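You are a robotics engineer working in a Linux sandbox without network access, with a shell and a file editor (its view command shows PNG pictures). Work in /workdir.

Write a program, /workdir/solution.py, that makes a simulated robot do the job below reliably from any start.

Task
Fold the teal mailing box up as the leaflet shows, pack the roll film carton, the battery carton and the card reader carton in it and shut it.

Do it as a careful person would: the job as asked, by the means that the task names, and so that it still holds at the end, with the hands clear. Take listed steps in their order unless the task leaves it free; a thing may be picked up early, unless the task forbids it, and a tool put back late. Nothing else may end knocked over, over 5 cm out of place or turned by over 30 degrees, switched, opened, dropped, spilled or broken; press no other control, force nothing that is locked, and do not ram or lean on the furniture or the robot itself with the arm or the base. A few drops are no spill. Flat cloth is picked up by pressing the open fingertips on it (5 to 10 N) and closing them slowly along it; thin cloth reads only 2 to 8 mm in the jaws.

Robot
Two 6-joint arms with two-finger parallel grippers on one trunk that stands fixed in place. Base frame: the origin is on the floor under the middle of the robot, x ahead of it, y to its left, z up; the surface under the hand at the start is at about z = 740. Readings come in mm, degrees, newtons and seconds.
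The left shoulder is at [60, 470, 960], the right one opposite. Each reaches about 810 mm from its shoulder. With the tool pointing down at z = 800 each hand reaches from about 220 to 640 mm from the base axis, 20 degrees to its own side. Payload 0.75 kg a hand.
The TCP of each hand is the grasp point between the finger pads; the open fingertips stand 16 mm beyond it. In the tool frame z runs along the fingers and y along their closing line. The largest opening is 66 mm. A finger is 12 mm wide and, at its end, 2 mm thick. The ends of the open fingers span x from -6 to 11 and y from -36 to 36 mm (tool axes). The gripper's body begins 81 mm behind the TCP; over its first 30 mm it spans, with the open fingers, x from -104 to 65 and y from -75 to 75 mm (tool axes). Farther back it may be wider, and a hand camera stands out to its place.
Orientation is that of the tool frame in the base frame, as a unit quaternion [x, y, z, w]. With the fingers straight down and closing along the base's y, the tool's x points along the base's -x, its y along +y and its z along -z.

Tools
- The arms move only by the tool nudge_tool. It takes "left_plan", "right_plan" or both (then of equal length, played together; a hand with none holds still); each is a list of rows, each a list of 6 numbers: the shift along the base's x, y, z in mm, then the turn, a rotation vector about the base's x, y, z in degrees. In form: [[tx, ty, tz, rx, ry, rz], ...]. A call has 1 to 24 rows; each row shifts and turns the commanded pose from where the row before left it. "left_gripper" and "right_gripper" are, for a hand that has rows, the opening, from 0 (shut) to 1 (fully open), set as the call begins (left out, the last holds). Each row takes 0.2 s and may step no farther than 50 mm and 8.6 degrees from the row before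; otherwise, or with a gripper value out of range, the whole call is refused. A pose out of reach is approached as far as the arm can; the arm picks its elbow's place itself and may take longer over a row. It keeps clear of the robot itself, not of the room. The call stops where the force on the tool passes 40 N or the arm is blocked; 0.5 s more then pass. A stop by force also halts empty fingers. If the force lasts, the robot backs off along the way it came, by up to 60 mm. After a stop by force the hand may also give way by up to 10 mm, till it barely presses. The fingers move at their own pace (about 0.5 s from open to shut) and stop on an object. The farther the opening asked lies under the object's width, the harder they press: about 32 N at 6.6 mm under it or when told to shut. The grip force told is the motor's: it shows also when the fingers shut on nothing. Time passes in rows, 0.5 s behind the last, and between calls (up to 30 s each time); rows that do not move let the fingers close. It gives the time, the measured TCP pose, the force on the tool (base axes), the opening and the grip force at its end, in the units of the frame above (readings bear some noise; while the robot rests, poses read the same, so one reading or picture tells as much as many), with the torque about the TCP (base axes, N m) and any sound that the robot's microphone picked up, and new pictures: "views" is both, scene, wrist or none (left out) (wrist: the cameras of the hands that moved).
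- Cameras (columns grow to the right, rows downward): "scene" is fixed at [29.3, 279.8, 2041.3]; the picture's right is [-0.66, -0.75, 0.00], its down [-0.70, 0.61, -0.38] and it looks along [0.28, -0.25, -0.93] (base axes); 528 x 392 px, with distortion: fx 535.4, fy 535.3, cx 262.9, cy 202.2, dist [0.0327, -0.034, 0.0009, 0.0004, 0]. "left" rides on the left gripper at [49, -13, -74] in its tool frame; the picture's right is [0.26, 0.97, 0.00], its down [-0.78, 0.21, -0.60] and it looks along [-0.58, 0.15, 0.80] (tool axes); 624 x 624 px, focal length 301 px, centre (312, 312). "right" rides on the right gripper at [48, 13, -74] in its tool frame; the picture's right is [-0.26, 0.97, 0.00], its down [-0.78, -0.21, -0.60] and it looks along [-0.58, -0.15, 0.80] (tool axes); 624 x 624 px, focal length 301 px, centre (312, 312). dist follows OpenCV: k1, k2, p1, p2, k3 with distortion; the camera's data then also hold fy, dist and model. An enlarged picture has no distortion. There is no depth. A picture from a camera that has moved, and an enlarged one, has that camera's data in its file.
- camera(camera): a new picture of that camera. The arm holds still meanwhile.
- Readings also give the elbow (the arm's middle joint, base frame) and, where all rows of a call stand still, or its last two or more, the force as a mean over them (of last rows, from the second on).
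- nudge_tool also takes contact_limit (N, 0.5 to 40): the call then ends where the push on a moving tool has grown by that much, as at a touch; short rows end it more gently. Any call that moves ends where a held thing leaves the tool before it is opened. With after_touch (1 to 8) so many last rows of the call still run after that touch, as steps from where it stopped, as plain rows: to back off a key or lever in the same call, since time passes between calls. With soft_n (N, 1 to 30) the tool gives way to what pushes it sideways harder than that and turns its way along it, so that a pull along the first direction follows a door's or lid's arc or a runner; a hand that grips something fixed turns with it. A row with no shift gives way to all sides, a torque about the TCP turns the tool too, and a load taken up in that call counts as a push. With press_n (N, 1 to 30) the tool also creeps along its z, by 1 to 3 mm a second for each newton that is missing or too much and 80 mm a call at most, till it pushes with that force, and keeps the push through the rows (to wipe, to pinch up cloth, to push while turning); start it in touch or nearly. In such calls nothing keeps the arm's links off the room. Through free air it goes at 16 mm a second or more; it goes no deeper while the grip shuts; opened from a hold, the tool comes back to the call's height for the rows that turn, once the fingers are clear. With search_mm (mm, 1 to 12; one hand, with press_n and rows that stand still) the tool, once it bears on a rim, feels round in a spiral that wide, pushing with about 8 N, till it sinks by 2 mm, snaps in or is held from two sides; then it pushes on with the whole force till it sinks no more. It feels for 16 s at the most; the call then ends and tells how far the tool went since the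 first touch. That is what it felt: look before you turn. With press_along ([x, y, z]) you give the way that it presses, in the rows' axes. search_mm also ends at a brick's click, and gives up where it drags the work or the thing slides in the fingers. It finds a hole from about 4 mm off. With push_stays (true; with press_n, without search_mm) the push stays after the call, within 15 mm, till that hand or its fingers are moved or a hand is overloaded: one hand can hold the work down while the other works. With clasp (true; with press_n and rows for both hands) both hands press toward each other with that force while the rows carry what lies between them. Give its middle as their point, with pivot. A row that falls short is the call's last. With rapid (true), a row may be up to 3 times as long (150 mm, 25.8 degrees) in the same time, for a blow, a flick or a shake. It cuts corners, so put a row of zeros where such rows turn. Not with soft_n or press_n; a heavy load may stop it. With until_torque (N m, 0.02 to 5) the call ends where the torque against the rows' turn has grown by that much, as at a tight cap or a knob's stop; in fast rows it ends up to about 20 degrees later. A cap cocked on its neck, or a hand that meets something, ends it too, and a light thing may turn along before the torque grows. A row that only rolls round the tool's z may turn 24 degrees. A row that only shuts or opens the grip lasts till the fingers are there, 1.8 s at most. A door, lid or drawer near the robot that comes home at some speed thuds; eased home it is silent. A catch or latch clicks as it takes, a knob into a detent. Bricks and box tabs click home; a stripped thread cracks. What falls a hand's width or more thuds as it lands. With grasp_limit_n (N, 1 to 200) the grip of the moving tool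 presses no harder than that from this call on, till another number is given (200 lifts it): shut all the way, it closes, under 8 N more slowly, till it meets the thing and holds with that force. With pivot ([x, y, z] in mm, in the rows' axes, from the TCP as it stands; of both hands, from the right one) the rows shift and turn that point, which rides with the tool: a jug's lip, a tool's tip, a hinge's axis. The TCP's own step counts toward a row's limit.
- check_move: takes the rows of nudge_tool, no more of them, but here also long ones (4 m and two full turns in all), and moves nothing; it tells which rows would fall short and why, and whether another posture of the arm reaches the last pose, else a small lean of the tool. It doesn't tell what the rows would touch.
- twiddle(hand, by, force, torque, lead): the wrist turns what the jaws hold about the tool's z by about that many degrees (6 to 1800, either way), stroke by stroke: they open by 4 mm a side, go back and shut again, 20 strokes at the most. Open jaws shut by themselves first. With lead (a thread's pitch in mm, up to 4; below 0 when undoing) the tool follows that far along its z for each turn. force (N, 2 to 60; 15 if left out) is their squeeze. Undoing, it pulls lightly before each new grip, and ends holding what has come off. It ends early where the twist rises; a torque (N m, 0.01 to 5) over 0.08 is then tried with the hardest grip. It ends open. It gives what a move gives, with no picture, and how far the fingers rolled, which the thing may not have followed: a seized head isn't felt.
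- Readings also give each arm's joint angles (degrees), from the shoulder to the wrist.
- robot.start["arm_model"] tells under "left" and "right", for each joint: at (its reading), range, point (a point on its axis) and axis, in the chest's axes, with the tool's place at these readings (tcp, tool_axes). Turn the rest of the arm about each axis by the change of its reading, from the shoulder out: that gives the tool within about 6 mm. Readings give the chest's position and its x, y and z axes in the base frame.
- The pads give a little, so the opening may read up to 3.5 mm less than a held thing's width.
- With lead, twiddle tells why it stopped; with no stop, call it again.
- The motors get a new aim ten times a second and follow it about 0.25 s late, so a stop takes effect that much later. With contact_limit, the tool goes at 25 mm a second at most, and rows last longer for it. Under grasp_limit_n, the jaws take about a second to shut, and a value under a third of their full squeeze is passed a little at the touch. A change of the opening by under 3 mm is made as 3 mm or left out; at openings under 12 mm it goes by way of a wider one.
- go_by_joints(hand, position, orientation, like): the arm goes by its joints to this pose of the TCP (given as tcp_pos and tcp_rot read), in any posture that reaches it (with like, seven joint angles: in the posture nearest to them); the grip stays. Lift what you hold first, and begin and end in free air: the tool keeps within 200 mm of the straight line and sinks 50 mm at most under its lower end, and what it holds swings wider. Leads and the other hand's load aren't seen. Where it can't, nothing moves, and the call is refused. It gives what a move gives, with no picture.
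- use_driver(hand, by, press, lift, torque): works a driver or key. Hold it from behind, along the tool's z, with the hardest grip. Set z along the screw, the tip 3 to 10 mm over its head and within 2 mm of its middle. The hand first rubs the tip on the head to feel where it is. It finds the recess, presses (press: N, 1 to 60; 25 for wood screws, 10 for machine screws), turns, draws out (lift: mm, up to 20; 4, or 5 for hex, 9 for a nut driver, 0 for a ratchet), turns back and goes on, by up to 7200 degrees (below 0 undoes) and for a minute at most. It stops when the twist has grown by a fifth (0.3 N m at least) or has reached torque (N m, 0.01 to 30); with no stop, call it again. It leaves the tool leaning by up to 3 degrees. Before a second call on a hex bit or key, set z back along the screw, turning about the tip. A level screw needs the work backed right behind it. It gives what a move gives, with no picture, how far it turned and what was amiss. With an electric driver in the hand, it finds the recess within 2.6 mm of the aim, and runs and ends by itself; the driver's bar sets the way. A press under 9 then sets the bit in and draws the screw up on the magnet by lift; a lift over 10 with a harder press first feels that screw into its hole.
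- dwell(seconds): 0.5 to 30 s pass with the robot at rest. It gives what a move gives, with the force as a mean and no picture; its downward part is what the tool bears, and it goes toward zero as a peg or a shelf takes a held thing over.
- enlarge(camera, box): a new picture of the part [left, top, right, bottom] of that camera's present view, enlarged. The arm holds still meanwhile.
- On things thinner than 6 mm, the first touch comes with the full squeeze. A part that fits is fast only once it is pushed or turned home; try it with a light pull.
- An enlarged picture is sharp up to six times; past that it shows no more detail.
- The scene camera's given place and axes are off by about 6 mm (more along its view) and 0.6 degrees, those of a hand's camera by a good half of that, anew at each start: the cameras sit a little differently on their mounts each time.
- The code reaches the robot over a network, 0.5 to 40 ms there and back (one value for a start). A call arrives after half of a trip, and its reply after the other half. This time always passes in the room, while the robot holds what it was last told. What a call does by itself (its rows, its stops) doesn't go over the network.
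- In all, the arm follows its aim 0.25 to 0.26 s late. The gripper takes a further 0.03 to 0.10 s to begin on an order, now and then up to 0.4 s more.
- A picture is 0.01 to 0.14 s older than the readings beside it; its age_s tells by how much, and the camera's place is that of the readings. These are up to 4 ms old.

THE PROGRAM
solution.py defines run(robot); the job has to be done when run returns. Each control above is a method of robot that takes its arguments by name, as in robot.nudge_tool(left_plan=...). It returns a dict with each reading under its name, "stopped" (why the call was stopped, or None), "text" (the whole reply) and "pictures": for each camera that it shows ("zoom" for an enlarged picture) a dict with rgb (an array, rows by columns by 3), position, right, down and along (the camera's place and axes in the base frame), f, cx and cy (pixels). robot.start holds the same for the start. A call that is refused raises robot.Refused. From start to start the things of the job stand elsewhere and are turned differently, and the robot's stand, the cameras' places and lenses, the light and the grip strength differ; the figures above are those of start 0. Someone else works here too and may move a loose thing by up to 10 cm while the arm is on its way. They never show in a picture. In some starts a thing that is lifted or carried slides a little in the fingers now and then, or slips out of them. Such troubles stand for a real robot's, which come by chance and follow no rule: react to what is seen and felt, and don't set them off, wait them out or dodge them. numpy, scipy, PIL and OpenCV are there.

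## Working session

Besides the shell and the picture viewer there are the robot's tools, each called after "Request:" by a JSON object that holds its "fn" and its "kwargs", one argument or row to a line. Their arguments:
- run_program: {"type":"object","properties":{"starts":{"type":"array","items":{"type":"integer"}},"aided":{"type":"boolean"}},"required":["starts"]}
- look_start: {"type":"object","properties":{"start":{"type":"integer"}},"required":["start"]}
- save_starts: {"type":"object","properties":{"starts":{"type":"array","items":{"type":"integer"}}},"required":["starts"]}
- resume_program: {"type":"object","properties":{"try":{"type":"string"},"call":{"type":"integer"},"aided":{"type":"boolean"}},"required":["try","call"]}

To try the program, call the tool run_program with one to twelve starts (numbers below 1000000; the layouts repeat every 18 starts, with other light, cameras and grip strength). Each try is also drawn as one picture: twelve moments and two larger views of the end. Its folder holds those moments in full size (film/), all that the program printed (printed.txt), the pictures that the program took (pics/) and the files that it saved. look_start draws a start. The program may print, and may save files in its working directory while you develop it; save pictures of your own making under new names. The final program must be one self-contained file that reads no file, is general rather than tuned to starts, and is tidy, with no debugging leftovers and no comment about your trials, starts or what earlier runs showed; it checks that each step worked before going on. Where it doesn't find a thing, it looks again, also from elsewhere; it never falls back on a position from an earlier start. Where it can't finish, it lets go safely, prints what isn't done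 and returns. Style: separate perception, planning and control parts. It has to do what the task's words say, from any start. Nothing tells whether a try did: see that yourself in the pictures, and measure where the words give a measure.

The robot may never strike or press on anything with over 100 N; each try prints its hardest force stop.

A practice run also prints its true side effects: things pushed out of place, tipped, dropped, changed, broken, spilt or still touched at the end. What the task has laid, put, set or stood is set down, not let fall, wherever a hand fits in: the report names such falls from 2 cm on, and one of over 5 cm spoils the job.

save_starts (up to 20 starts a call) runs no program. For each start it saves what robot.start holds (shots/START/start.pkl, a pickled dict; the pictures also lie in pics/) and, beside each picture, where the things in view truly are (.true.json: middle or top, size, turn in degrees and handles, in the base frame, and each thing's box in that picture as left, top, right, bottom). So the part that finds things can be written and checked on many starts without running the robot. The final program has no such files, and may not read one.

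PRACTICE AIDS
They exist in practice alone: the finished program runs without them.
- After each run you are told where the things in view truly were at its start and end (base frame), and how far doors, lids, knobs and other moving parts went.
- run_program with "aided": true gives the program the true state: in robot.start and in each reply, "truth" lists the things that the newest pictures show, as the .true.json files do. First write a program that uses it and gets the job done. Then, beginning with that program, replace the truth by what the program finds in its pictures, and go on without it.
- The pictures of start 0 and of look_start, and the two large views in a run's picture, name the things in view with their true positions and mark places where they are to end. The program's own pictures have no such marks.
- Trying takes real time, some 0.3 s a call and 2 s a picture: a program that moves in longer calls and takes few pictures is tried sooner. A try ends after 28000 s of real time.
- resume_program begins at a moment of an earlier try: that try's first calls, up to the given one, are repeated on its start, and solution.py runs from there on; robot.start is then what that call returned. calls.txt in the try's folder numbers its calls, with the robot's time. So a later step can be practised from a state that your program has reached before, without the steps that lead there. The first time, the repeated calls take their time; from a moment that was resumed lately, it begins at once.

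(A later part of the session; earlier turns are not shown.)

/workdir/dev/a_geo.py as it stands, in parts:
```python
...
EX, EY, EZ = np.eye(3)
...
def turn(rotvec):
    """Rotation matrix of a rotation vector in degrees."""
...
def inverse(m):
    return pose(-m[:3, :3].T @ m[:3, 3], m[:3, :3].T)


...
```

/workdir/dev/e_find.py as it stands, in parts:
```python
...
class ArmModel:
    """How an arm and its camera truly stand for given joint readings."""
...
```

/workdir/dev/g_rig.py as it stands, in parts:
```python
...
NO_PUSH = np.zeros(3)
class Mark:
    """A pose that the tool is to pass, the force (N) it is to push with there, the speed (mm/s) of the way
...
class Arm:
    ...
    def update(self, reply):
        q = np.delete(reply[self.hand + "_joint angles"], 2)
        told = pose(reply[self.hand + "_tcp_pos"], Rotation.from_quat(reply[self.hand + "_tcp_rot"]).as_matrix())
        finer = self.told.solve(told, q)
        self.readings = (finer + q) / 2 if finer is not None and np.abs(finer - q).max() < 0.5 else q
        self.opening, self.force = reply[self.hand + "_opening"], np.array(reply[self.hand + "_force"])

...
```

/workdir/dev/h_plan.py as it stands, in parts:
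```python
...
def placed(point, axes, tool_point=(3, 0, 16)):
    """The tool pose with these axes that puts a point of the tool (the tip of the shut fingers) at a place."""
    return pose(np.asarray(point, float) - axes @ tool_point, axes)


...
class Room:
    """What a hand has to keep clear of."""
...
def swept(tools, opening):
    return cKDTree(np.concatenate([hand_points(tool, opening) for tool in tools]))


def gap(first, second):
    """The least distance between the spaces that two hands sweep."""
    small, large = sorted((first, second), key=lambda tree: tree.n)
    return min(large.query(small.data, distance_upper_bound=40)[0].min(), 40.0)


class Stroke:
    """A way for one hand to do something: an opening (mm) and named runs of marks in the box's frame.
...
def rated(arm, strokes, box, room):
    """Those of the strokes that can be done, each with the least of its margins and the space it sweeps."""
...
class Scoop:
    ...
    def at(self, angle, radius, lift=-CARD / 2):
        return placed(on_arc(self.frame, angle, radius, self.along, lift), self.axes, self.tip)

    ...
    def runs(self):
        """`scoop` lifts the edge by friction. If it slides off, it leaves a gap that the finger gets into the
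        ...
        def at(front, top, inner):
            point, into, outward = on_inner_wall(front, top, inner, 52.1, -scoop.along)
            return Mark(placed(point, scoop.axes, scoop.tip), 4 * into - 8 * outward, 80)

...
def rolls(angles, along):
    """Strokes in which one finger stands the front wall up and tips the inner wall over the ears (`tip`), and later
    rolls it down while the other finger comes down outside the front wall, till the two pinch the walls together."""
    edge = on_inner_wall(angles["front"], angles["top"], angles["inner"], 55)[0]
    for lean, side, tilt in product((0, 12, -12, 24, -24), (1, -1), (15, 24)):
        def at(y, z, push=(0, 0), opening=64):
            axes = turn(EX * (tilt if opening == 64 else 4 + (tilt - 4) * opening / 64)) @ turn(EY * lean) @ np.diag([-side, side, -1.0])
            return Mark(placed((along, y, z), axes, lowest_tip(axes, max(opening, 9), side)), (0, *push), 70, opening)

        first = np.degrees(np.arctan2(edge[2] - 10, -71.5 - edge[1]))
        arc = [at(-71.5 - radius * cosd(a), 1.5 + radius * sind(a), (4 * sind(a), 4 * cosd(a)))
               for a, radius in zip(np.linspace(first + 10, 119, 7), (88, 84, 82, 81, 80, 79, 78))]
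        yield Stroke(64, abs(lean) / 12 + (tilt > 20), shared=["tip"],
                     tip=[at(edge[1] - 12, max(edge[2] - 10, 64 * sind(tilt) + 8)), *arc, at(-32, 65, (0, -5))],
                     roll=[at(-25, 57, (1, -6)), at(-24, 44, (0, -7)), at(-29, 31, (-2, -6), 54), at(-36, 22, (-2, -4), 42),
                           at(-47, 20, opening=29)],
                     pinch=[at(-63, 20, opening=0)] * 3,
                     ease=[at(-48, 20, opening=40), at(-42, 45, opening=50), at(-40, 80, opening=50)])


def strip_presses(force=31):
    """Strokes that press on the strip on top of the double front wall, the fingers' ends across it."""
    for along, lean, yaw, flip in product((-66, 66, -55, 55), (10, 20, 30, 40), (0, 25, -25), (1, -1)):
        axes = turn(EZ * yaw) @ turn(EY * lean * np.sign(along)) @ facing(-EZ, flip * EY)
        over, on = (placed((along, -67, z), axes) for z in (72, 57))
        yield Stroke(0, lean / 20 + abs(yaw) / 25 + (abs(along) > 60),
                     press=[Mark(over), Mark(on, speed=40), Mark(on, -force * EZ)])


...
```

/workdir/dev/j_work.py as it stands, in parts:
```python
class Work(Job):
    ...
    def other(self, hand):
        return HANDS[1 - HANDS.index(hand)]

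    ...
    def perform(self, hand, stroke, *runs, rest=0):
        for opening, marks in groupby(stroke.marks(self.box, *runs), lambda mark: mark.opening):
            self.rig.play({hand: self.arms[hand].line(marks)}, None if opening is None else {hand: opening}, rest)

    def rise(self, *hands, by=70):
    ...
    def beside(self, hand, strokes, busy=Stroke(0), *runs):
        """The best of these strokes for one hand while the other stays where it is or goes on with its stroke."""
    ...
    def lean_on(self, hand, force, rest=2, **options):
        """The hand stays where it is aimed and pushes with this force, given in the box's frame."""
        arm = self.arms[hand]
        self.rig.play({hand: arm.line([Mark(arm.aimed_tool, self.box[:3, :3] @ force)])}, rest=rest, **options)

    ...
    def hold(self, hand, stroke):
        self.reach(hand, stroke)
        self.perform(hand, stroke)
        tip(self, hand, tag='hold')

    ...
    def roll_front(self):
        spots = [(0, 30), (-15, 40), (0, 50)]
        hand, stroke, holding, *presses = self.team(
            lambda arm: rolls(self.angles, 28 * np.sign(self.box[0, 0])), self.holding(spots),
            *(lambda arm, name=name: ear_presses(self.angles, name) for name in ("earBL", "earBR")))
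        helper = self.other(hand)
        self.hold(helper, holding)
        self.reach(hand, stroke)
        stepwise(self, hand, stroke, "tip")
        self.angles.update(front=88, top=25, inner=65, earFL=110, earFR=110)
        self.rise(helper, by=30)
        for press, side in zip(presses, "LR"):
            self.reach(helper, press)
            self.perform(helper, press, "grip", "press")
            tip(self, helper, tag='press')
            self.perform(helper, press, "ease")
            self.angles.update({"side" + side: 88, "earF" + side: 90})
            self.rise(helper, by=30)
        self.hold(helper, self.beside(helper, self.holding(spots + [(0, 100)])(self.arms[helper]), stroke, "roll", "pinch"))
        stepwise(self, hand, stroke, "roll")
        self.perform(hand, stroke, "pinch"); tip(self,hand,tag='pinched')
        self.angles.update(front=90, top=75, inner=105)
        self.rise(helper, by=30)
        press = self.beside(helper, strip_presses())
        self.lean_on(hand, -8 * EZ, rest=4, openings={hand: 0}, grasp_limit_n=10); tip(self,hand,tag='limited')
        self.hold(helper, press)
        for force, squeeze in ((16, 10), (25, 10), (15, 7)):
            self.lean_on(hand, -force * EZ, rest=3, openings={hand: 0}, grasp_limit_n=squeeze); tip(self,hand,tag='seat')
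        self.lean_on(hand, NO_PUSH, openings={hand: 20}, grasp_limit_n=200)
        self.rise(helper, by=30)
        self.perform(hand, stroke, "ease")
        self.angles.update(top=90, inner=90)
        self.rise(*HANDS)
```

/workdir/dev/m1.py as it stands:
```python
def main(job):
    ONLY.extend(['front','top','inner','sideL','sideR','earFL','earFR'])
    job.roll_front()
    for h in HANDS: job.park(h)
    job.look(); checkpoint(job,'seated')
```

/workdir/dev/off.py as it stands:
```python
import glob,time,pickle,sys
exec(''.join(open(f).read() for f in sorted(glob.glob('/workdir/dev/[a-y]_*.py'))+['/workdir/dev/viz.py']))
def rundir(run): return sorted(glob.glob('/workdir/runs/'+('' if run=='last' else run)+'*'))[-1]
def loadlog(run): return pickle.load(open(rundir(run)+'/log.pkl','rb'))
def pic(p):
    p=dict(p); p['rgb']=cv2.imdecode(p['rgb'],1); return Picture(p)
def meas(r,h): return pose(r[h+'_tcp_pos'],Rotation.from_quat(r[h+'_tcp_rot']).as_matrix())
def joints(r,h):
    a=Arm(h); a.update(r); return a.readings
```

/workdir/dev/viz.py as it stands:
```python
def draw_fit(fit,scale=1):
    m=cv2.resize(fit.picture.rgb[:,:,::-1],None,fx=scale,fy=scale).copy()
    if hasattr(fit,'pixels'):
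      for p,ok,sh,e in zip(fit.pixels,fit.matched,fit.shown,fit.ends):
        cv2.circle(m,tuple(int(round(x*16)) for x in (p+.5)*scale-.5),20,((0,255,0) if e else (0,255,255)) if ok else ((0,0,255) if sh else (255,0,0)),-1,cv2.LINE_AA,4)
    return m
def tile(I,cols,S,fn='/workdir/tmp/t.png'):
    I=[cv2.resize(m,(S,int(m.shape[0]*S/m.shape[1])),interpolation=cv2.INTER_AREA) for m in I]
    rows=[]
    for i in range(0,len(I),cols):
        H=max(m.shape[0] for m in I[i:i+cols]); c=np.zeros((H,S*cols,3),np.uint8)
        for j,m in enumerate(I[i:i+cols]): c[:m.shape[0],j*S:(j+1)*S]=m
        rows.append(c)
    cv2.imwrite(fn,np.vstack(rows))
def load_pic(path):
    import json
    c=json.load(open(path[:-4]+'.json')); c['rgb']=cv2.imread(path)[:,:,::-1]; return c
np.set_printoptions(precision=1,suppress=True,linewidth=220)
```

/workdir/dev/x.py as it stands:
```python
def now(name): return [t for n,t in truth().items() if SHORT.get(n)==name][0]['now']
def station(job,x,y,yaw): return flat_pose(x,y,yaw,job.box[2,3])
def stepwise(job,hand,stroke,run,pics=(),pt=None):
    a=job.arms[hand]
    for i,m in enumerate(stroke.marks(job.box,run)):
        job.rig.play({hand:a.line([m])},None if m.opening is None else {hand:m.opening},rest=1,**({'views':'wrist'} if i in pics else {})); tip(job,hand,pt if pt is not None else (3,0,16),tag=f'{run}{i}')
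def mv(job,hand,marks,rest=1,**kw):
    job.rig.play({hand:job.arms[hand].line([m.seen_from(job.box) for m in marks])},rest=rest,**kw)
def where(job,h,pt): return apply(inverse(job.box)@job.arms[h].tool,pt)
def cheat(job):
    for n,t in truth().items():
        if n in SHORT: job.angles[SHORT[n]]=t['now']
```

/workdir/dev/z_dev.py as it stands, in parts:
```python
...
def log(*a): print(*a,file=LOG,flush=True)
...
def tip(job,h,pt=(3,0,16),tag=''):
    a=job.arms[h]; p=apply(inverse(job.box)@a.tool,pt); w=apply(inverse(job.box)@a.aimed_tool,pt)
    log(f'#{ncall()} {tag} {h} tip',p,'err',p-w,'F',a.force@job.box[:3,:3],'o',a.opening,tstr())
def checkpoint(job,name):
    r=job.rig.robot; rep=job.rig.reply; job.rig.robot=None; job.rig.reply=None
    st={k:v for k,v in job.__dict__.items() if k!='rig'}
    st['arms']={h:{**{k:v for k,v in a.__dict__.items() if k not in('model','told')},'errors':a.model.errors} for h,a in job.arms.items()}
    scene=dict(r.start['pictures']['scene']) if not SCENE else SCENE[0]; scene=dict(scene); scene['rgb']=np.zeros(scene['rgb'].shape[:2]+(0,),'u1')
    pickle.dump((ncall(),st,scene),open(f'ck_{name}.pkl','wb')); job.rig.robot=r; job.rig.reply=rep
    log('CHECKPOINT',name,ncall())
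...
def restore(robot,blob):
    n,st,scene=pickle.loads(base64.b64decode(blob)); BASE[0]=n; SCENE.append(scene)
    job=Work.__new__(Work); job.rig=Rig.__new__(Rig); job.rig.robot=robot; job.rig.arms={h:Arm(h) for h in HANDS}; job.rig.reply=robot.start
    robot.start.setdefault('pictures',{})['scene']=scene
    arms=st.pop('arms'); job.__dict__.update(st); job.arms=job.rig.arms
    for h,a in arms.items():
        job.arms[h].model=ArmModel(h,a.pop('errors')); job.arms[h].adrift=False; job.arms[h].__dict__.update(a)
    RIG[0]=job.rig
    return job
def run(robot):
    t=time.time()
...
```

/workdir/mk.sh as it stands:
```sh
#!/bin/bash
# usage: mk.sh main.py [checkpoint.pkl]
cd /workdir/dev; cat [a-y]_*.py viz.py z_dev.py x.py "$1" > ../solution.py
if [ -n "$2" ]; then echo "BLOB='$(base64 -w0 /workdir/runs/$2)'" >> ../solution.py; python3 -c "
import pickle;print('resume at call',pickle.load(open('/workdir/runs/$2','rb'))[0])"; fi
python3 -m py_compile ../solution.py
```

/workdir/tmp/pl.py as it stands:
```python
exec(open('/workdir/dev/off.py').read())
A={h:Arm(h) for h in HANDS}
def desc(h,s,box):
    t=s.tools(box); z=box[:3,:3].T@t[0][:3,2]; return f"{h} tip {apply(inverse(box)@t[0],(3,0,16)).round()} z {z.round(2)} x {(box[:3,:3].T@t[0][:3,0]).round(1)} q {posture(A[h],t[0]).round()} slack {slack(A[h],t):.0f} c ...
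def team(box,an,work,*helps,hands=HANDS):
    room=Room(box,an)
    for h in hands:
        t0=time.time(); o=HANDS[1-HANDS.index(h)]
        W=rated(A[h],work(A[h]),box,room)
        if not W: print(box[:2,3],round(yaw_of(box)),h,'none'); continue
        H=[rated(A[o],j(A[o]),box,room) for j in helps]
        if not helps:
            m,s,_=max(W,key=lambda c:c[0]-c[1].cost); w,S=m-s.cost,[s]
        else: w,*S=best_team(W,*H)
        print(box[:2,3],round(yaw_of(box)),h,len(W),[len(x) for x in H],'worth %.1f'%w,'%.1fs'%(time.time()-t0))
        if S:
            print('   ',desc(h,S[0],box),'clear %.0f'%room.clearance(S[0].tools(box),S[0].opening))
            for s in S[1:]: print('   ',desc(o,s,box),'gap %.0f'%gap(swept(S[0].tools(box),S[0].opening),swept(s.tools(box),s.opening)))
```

```bash
cd /workdir && python3 - <<'E'
s=open('dev/h_plan.py').read()
s=s.replace("axes = turn(EX * (tilt if opening == 64 else 4 + (tilt - 4) * opening / 64)) @ turn(EY * lean) @ np.diag([-side, side, -1.0])",
"axes = turn(EX * (4 + (tilt - 4) * opening / 64)) @ turn(EY * lean * opening / 64) @ np.diag([-side, side, -1.0])")
s=s.replace("placed((along, -67, z), axes) for z in (72, 57)","placed((along, -68, z), axes) for z in (74, 60)")
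s=s.replace("def strip_presses(force=31):","def strip_presses(force=10):")
open('dev/h_plan.py','w').write(s)
s=open('dev/j_work.py').read()
a=s.index('        self.angles.update(front=90, top=75'); b=s.index('        self.lean_on(hand, NO_PUSH')
s=s[:a]+'''        self.angles.update(front=90, top=50, inner=115)
        self.rise(helper, by=30)
        self.hand,self.stroke=hand,stroke; checkpoint(self,'pinched')
        self.seat(hand, stroke)

    def seat(self, hand, stroke):
        helper = self.other(hand)
        press = self.beside(helper, strip_presses())
        self.lean_on(hand, -4 * EZ, rest=4, openings={hand: 0}, grasp_limit_n=14); tip(self,hand,tag='limited')
        self.hold(helper, press)
        for force in (17, 24, 31):
            self.lean_on(helper, -force * EZ); tip(self,helper,tag='press'); log(self.arms[hand].opening)
        for force, squeeze in ((8, 10), (16, 10), (25, 10), (15, 7)):
            self.lean_on(hand, -force * EZ, rest=3, openings={hand: 0}, grasp_limit_n=squeeze); tip(self,hand,tag='seat')
'''+s[b:]
s=s.replace("28 * np.sign","32 * np.sign").replace('''stepwise(self, hand, stroke, "tip")''','''self.perform(hand, stroke, "tip"); tip(self,hand,tag='tipped')''')
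open('dev/j_work.py','w').write(s)
s=open('dev/z_dev.py').read()
s=s.replace("st={k:v for k,v in job.__dict__.items() if k!='rig'}","st={k:v for k,v in job.__dict__.items() if k not in('rig','stroke')}\n    if hasattr(job,'stroke'): st['_stroke']=(job.stroke.opening,{n:[m.__dict__ for m in r] for n,r in job.stroke.runs.items()})")
s=s.replace("    RIG[0]=job.rig\n    return job","    RIG[0]=job.rig\n    if '_stroke' in st: job.stroke=Stroke(st['_stroke'][0],**{n:[Mark(**m) for m in r] for n,r in st['_stroke'][1].items()})\n    return job")
open('dev/z_dev.py','w').write(s)
E
./mk.sh m1.py 035_start5/ck_creased.pkl
```

```text
resume at call 169
```

Request:
{"fn": "resume_program", "kwargs": {
  "try": "035_start5",
  "call": 169,
  "aided": true
}}

```text
start 5: the program ran to its end; ended at 461 s after 30 calls; force stops 0; side effects: order box front is still touched; order box inner is still touched; picture: runs/037_start5/film.png
truly, at the start (base frame, mm): teal mailing box middle [352.0, 77.0, 741.0], turned -2.0 degrees; roll film carton middle [536.0, -252.0, 762.0], turned 82.0 degrees; teal mailing box inside top [352.0, 79.0, 743.0], turned -2.0 degrees; battery carton middle [453.0, -230.0, 759.0], turned 73.0 degrees; card reader carton middle [369.0, -217.0, 758.0], turned 81.0 degrees; teal mailing box front wall middle [348.0, -21.0, 741.0], turned to -0.0 degrees (shut 90.0, open 0.0); teal mailing box wall top middle [347.0, -51.0, 741.0], turned to -0.0 degrees (shut 90.0, open 0.0); teal mailing box left side middle [239.0, 82.0, 741.0], turned to -0.0 degrees (shut 90.0, open 0.0); teal mailing box right side middle [465.0, 73.0, 741.0], turned to -0.0 degrees (shut 90.0, open 0.0); teal mailing box back wall middle [356.0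, 176.0, 741.0], turned to -0.0 degrees (shut 90.0, open 0.0); teal mailing box inner wall middle [345.0, -80.0, 741.0], turned to -0.0 degrees (shut 90.0, open 0.0); teal mailing box left front ear middle [235.0, -15.0, 741.0], turned to -0.0 degrees (shut 90.0, open 0.0); teal mailing box right front ear middle [461.0, -25.0, 741.0], turned to -0.0 degrees (shut 90.0, open 0.0); teal mailing box left back ear middle [243.0, 180.0, 741.0], turned to 0.0 degrees (shut 90.0, open 0.0); teal mailing box right back ear middle [469.0, 170.0, 741.0], turned to 0.0 degrees (shut 90.0, open 0.0); mail order leaflet middle [633.0, 101.0, 873.0], turned -103.0 degrees
truly, at the end (base frame, mm): teal mailing box middle [305.0, 105.0, 742.0], turned -6.0 degrees; roll film carton middle [536.0, -252.0, 762.0], turned 82.0 degrees; teal mailing box inside top [305.0, 107.0, 743.0], turned -6.0 degrees; battery carton middle [453.0, -230.0, 759.0], turned 73.0 degrees; card reader carton middle [369.0, -217.0, 758.0], turned 81.0 degrees; teal mailing box inner wall middle [300.0, 52.0, 779.0], turned to 114.0 degrees (shut 90.0, open 0.0); teal mailing box wall top middle [298.0, 35.0, 798.0], turned to 31.8 degrees (shut 90.0, open 0.0); teal mailing box front wall middle [298.0, 34.0, 768.0], turned to 89.4 degrees (shut 90.0, open 0.0); teal mailing box right front ear middle [358.0, 31.0, 770.0], turned to 89.5 degrees (shut 90.0, open 0.0); teal mailing box back wall middle [315.0, 203.0, 742.0], turned to -0.0 degrees (shut 90.0, open 0.0); teal mailing box right back ear middle [373.0, 176.0, 770.0], turned to 72.5 degrees (shut 90.0, open 0.0); teal mailing box left back ear middle [252.0, 189.0, 770.0], turned to 70.4 degrees (shut 90.0, open 0.0); teal mailing box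 right side middle [394.0, 97.0, 768.0], turned to 85.1 degrees (shut 90.0, open 0.0); teal mailing box left front ear middle [239.0, 43.0, 770.0], turned to 89.5 degrees (shut 90.0, open 0.0); teal mailing box lid middle [324.0, 296.0, 742.0], turned to 0.0 degrees (shut 90.0, open 0.0); teal mailing box left side middle [217.0, 114.0, 768.0], turned to 85.1 degrees (shut 90.0, open 0.0)
truly, parts that move: teal mailing box front wall turns from 90 (shut) to 0 (open) degrees: -0 at the start, -0 to 91.3 on the way, 89.4 at the end; teal mailing box wall top turns from 90 (shut) to 0 (open) degrees: -0 at the start, -0 to 31.8 on the way, 31.8 at the end; teal mailing box left side turns from 90 (shut) to 0 (open) degrees: -0 at the start, -0 to 92 on the way, 85.1 at the end; teal mailing box right side turns from 90 (shut) to 0 (open) degrees: -0 at the start, -0 to 92 on the way, 85.1 at the end; teal mailing box back wall turns from 90 (shut) to 0 (open) degrees: -0 at the start, -0.6 to 0.2 on the way, -0 at the end; teal mailing box inner wall turns from 90 (shut) to 0 (open) degrees: -0 at the start, -0 to 114 on the way, 114 at the end; teal mailing box left front ear turns from 90 (shut) to 0 (open) degrees: -0 at the start, -0 to 112 on the way, 89.5 at the end; teal mailing box right front ear turns from 90 (shut) to 0 (open) degrees: -0 at the start, -0 to 114.3 on the way, 89.5 at the end
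TROUBLE no room for the left hand
```

```bash
cd /workdir && cut -c1-250 runs/037_start5/log.txt
```

```text
team right 7.9
#171 hold left tip [-14.   35.2   4. ] err [-0.5 -0.1  0.1] F [ 0.4 -3.1 20.8] o 0.0 TRUE [307.0, 109.0, 741.0]-6.0/0 front=8 inner=38 earFL=72 sideL=68 earFR=72 sideR=69 top=14
#174 tipped right tip [ 31.4 -59.8  64.4] err [-0.3  3.1  7.6] F [-5.1 -8.6  9.2] o 65.4 TRUE [306.0, 109.0, 741.0]-6.0/0 front=87 inner=60 earFL=110 sideL=68 earFR=110 sideR=68 top=21
#179 press left tip [-37.5  84.3  33.2] err [2.1 0.8 0.6] F [-3.2  4.2 11.9] o 2.0 TRUE [307.0, 109.0, 741.0]-6.0/0 front=87 inner=62 earFL=90 sideL=92 earFR=112 sideR=70 top=21
#186 press left tip [41.2 79.7 35.8] err [ 2.2 -2.   3.2] F [ 1.5 -0.3 18.8] o 2.0 TRUE [306.0, 107.0, 741.0]-5.0/0 front=88 inner=66 earFL=89 earFR=90 sideR=92 top=21
#192 hold left tip [  1.2 100.1   3.1] err [1.5 0.1 0.1] F [ 1.8 -1.  23.7] o 0.0 TRUE [306.0, 106.0, 741.0]-5.0/0 front=87 inner=69 earFL=89 earFR=89 sideR=79 top=23
#193 roll0 right tip [ 32.3 -56.4  49.9] err [ 0.5 -0.5  1.2] F [ -6.1 -16.4   8.3] o 64.0 TRUE [306.0, 106.0, 741.0]-5.0/0 front=91 inner=73 earFL=95 earFR=95 sideR=80 top=22
#194 roll1 right tip [ 33.3 -53.3  42.1] err [1.5 1.6 6.4] F [ -5.7 -14.2  13.6] o 64.0 TRUE [306.0, 106.0, 741.0]-5.0/0 front=91 inner=86 earFL=93 earFR=93 sideR=80 top=17
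#195 roll2 right tip [ 33.4 -51.   33.8] err [1.7 4.3 9. ] F [-3.6 -9.6 11.8] o 55.0 TRUE [306.0, 106.0, 741.0]-5.0/0 front=90 inner=97 earFL=91 sideL=81 earFR=91 sideR=81 top=18
#196 roll3 right tip [ 33.5 -53.8  31.1] err [ 1.8  2.8 13.2] F [-3.2 -9.9 16.2] o 44.6 TRUE [306.0, 106.0, 741.0]-5.0/0 front=89 inner=105 earFL=90 sideL=82 earFR=90 sideR=82 top=20
#197 roll4 right tip [ 33.5 -56.4  29.6] err [ 1.8  4.9 11.8] F [-2.8 -9.1  7.9] o 39.6 TRUE [306.0, 106.0, 741.0]-5.0/0 front=89 inner=108 earFL=90 sideL=83 earFR=90 sideR=83 top=22
#198 pinched right tip [ 31.7 -60.   29.3] err [-0.1  7.5  9.6] F [-3.8 -8.2  2.6] o 33.4 TRUE [305.0, 105.0, 741.0]-6.0/0 front=89 inner=111 earFL=90 sideL=84 earFR=90 sideR=84 top=27
CHECKPOINT pinched 199
TROUBLE no room for the left hand
real s 91
```

```bash
cd /workdir && cat >> tmp/pl.py <<'E'
def ck(path):
    n,st,scene=pickle.load(open('/workdir/runs/'+path,'rb'))
    for h,a in st['arms'].items():
        a=dict(a); A[h].model=ArmModel(h,a.pop('errors')); A[h].__dict__.update(a)
    return st
E
cat > tmp/l9.py <<'E'
exec(open('tmp/pl.py').read())
st=ck('037_start5/ck_pinched.pkl'); box=st['box']; room=Room(box,st['angles']); R=A['right']
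print((inverse(box)@R.tool).round(2),R.opening)
H=rated(A['left'],strip_presses(),box,room); T=swept([R.tool],round(R.opening))
for m,s,t in sorted(H,key=lambda c:-gap(c[2],T))[:8]: print(round(m,1),round(gap(t,T),1),desc('left',s,box))
E
python3 tmp/l9.py
```

```text
[[  1.    0.    0.   28.2]
 [  0.   -1.    0.1 -64.3]
 [  0.   -0.1  -1.   44.7]
 [  0.    0.    0.    1. ]] 27.2
2.5 3.7 left tip [ 66. -68.  74.] z [-0.6 -0.3 -0.8] x [-0.4  0.9  0. ] q [ 41.  63.  39.  35.  98. -30.] slack 2 cost 4.0
4.4 3.6 left tip [ 66. -68.  74.] z [-0.6 -0.3 -0.8] x [ 0.4 -0.9  0. ] q [ 41.  61.  43.  34.  97. 148.] slack 4 cost 4.0
6.7 3.6 left tip [-66. -68.  74.] z [ 0.3 -0.1 -0.9] x [-0.4 -0.9  0. ] q [ 73.  23. 108. -23.  36. 150.] slack 21 cost 3.0
13.1 3.3 left tip [-55. -68.  74.] z [ 0.3  0.1 -0.9] x [-0.4  0.9  0. ] q [ 75.  33.  90. -23.  61.  17.] slack 33 cost 2.0
5.6 2.8 left tip [ 55. -68.  74.] z [-0.6 -0.3 -0.8] x [-0.4  0.9  0. ] q [ 42.  60.  45.  35.  95. -32.] slack 6 cost 3.0
4.3 2.7 left tip [ 55. -68.  74.] z [-0.3  0.1 -0.9] x [-0.4 -0.9  0. ] q [ 52.  62.  34.   7. 102. 112.] slack 4 cost 2.0
15.9 2.7 left tip [ 66. -68.  74.] z [-0.3 -0.1 -0.9] x [ 0.4 -0.9  0. ] q [ 47.  50.  58.  19.  81. 152.] slack 16 cost 3.0
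11.7 2.6 left tip [ 55. -68.  74.] z [-0.5 -0.2 -0.9] x [-0.4  0.9  0. ] q [ 45.  54.  53.  27.  87. -30.] slack 12 cost 2.5
```

```bash
cd /workdir && python3 - <<'E'
s=open('dev/h_plan.py').read()
s=s.replace("    for lean, side, tilt in product((0, 12, -12, 24, -24), (1, -1), (15, 24)):\n        def at(y, z, push","    side = np.sign(along)\n    for lean, tilt in product((0, 12, -12, 24, -24), (15, 24)):\n        def at(y, z, push")
open('dev/h_plan.py','w').write(s)
E
./mk.sh m1.py 035_start5/ck_creased.pkl
```

```text
resume at call 169
```

Request:
{"fn": "resume_program", "kwargs": {
  "try": "035_start5",
  "call": 169,
  "aided": true
}}

```text
start 5: the program ran to its end; ended at 499 s after 50 calls; force stops 0; side effects: none; picture: runs/038_start5/film.png
truly, at the start (base frame, mm): teal mailing box middle [352.0, 77.0, 741.0], turned -2.0 degrees; roll film carton middle [536.0, -252.0, 762.0], turned 82.0 degrees; teal mailing box inside top [352.0, 79.0, 743.0], turned -2.0 degrees; battery carton middle [453.0, -230.0, 759.0], turned 73.0 degrees; card reader carton middle [369.0, -217.0, 758.0], turned 81.0 degrees; teal mailing box front wall middle [348.0, -21.0, 741.0], turned to -0.0 degrees (shut 90.0, open 0.0); teal mailing box wall top middle [347.0, -51.0, 741.0], turned to -0.0 degrees (shut 90.0, open 0.0); teal mailing box left side middle [239.0, 82.0, 741.0], turned to -0.0 degrees (shut 90.0, open 0.0); teal mailing box right side middle [465.0, 73.0, 741.0], turned to -0.0 degrees (shut 90.0, open 0.0); teal mailing box back wall middle [356.0, 176.0, 741.0], turned to -0.0 degrees (shut 90.0, open 0.0); teal mailing box inner wall middle [345.0, -80.0, 741.0], turned to -0.0 degrees (shut 90.0, open 0.0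); teal mailing box left front ear middle [235.0, -15.0, 741.0], turned to -0.0 degrees (shut 90.0, open 0.0); teal mailing box right front ear middle [461.0, -25.0, 741.0], turned to -0.0 degrees (shut 90.0, open 0.0); teal mailing box left back ear middle [243.0, 180.0, 741.0], turned to 0.0 degrees (shut 90.0, open 0.0); teal mailing box right back ear middle [469.0, 170.0, 741.0], turned to 0.0 degrees (shut 90.0, open 0.0); mail order leaflet middle [633.0, 101.0, 873.0], turned -103.0 degrees
truly, at the end (base frame, mm): teal mailing box middle [306.0, 107.0, 742.0], turned -7.0 degrees; roll film carton middle [536.0, -252.0, 762.0], turned 82.0 degrees; teal mailing box inside top [306.0, 109.0, 743.0], turned -7.0 degrees; battery carton middle [453.0, -230.0, 759.0], turned 73.0 degrees; card reader carton middle [369.0, -217.0, 758.0], turned 81.0 degrees; teal mailing box lid flap middle [339.0, 385.0, 742.0], turned to 0.0 degrees (shut 90.0, open 0.0); yellow plug middle [439.0, -451.0, 747.0], turned -90.0 degrees; green plug middle [447.0, -414.0, 746.0], turned -90.0 degrees; blue plug middle [449.0, 560.0, 746.0], turned -90.0 degrees; white plug middle [450.0, -380.0, 745.0], turned -90.0 degrees; teal mailing box lid middle [329.0, 297.0, 741.0], turned to 0.1 degrees (shut 90.0, open 0.0); teal mailing box left lid wing middle [228.0, 312.0, 742.0], turned to 0.4 degrees (shut 90.0, open 0.0); red plug middle [449.0, 600.0, 746.0], turned -90.0 degrees; teal mailing box right lid wing middle [430.0, 288.0, 742.0], turned to 0.3 degrees (shut 90.0, open 0.0); teal mailing box left back ear middle [256.0, 191.0, 769.0], turned to 70.5 degrees (shut 90.0, open 0.0); teal mailing box back wall middle [318.0, 204.0, 742.0], turned to -0.2 degrees (shut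 90.0, open 0.0)
truly, parts that move: teal mailing box front wall turns from 90 (shut) to 0 (open) degrees: -0 at the start, -0 to 91.6 on the way, 89.5 at the end; teal mailing box wall top turns from 90 (shut) to 0 (open) degrees: -0 at the start, -0 to 86.9 on the way, 85.7 at the end; teal mailing box left side turns from 90 (shut) to 0 (open) degrees: -0 at the start, -0 to 92 on the way, 89.1 at the end; teal mailing box right side turns from 90 (shut) to 0 (open) degrees: -0 at the start, -0 to 92 on the way, 89.1 at the end; teal mailing box back wall turns from 90 (shut) to 0 (open) degrees: -0 at the start, -1.2 to 0.2 on the way, -0.2 at the end; teal mailing box inner wall turns from 90 (shut) to 0 (open) degrees: -0 at the start, -0 to 120.3 on the way, 93.5 at the end; teal mailing box left front ear turns from 90 (shut) to 0 (open) degrees: -0 at the start, -0 to 110.7 on the way, 89.6 at the end; teal mailing box right front ear turns from 90 (shut) to 0 (open) degrees: -0 at the start, -0 to 113.4 on the way, 89.6 at the end
```

```bash
cd /workdir && cut -c1-250 runs/038_start5/log.txt | tail -n +10
```

```text
#195 roll3 right tip [ 34.  -53.5  30.8] err [ 1.8  3.1 12.8] F [-2.8 -9.  15.2] o 44.4 TRUE [307.0, 106.0, 741.0]-5.0/0 front=89 inner=105 earFL=90 earFR=90 sideR=83 top=21
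#196 roll4 right tip [ 33.6 -56.3  29.2] err [ 1.3  5.  11.5] F [ -5.3 -13.5   7.5] o 38.8 TRUE [307.0, 106.0, 741.0]-5.0/0 front=89 inner=108 earFL=90 earFR=90 sideR=83 top=23
#197 pinched right tip [ 32.3 -59.8  28.5] err [0.  7.7 8.8] F [-3.3 -6.5  2.3] o 32.4 TRUE [306.0, 106.0, 741.0]-5.0/0 front=89 inner=111 earFL=90 earFR=90 sideR=84 top=28
CHECKPOINT pinched 198
#199 limited right tip [ 31.9 -65.7  25.7] err [-0.4  1.8  6. ] F [ 0.1 -0.2  9.5] o 21.4 TRUE [306.0, 106.0, 742.0]-6.0/0 front=90 inner=117 earFL=90 sideL=86 earFR=90 sideR=86 top=40
#203 hold left tip [-53.8 -67.8  60.2] err [1.2 0.2 0.2] F [ 1.7 -2.3 11.4] o 0.0 TRUE [305.0, 108.0, 743.0]-6.0/1 front=90 inner=119 earFL=90 sideL=88 earFR=90 sideR=88 top=60
#204 press left tip [-53.9 -67.6  59.9] err [ 1.1  0.4 -0.1] F [ 2.  -3.7 17.5] o 0.0 TRUE [305.0, 108.0, 743.0]-6.0/1 front=90 inner=119 earFL=90 sideL=88 earFR=90 sideR=88 top=61
8.6
#205 press left tip [-53.9 -67.5  59.8] err [ 1.1  0.5 -0.2] F [ 1.2 -2.3 21.6] o 0.0 TRUE [305.0, 108.0, 743.0]-6.0/1 front=90 inner=118 earFL=90 sideL=88 earFR=90 sideR=88 top=62
8.6
#206 press left tip [-54.1 -67.5  59.7] err [ 0.9  0.5 -0.3] F [ 0.9  1.9 24.3] o 0.0 TRUE [305.0, 108.0, 743.0]-6.0/1 front=90 inner=116 earFL=90 sideL=88 earFR=90 sideR=88 top=64
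8.6
#207 seat right tip [ 31.  -69.7  19. ] err [-1.2 -2.2 -0.6] F [ 1.  -0.2 10. ] o 9.0 TRUE [305.0, 108.0, 742.0]-6.0/1 front=90 inner=106 earFL=90 sideL=88 earFR=90 sideR=88 top=74
#208 !! heard: click, click
#208 seat right tip [ 31.  -69.3  18. ] err [-1.3 -1.8 -1.7] F [ -3.2 -11.9  16.8] o 9.0 TRUE [305.0, 108.0, 742.0]-6.0/1 front=90 inner=98 earFL=90 sideL=89 earFR=90 sideR=89 top=82
#209 seat right tip [ 29.3 -70.4  11.2] err [-3.  -2.9 -8.5] F [-1.5 -3.5 17. ] o 9.6 TRUE [306.0, 108.0, 742.0]-6.0/0 front=90 inner=95 earFL=90 sideL=89 earFR=90 sideR=89 top=86
#210 seat right tip [ 28.4 -71.1   7.6] err [ -3.8  -3.6 -12. ] F [ 1.2 -0.6 -5.9] o 9.2 TRUE [306.0, 107.0, 742.0]-7.0/0 front=90 inner=94 earFL=90 sideL=89 earFR=90 sideR=89 top=86
#219 fit scene share 0.82 n 304 box [309.5 110.6 739.5] -6.3 front=90 top=90 inner=90 sideL=89 earFL=90 earBL=71 sideR=89 earFR=90 earBR=73 TRUE [306.0, 107.0, 742.0]-7.0/0 
CHECKPOINT seated 219
real s 147
```

```bash
cd /workdir && wc -l dev/*.py && cat mk.sh
```

```text
   83 dev/a_geo.py
   70 dev/b_kin.py
   80 dev/c_model.py
  196 dev/d_see.py
   25 dev/e1.py
   32 dev/e2.py
   30 dev/e3.py
   36 dev/e4.py
   12 dev/e5.py
   90 dev/e_find.py
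  191 dev/g_rig.py
  468 dev/h_plan.py
   61 dev/i_job.py
  197 dev/j_work.py
   63 dev/lib0.py
   73 dev/lib1.py
    5 dev/m1.py
   15 dev/m2.py
    9 dev/off.py
   18 dev/viz.py
   12 dev/x.py
   53 dev/z_dev.py
 1819 total
#!/bin/bash
# usage: mk.sh main.py [checkpoint.pkl]
cd /workdir/dev; cat [a-y]_*.py viz.py z_dev.py x.py "$1" > ../solution.py
if [ -n "$2" ]; then echo "BLOB='$(base64 -w0 /workdir/runs/$2)'" >> ../solution.py; python3 -c "
import pickle;print('resume at call',pickle.load(open('/workdir/runs/$2','rb'))[0])"; fi
python3 -m py_compile ../solution.py
```

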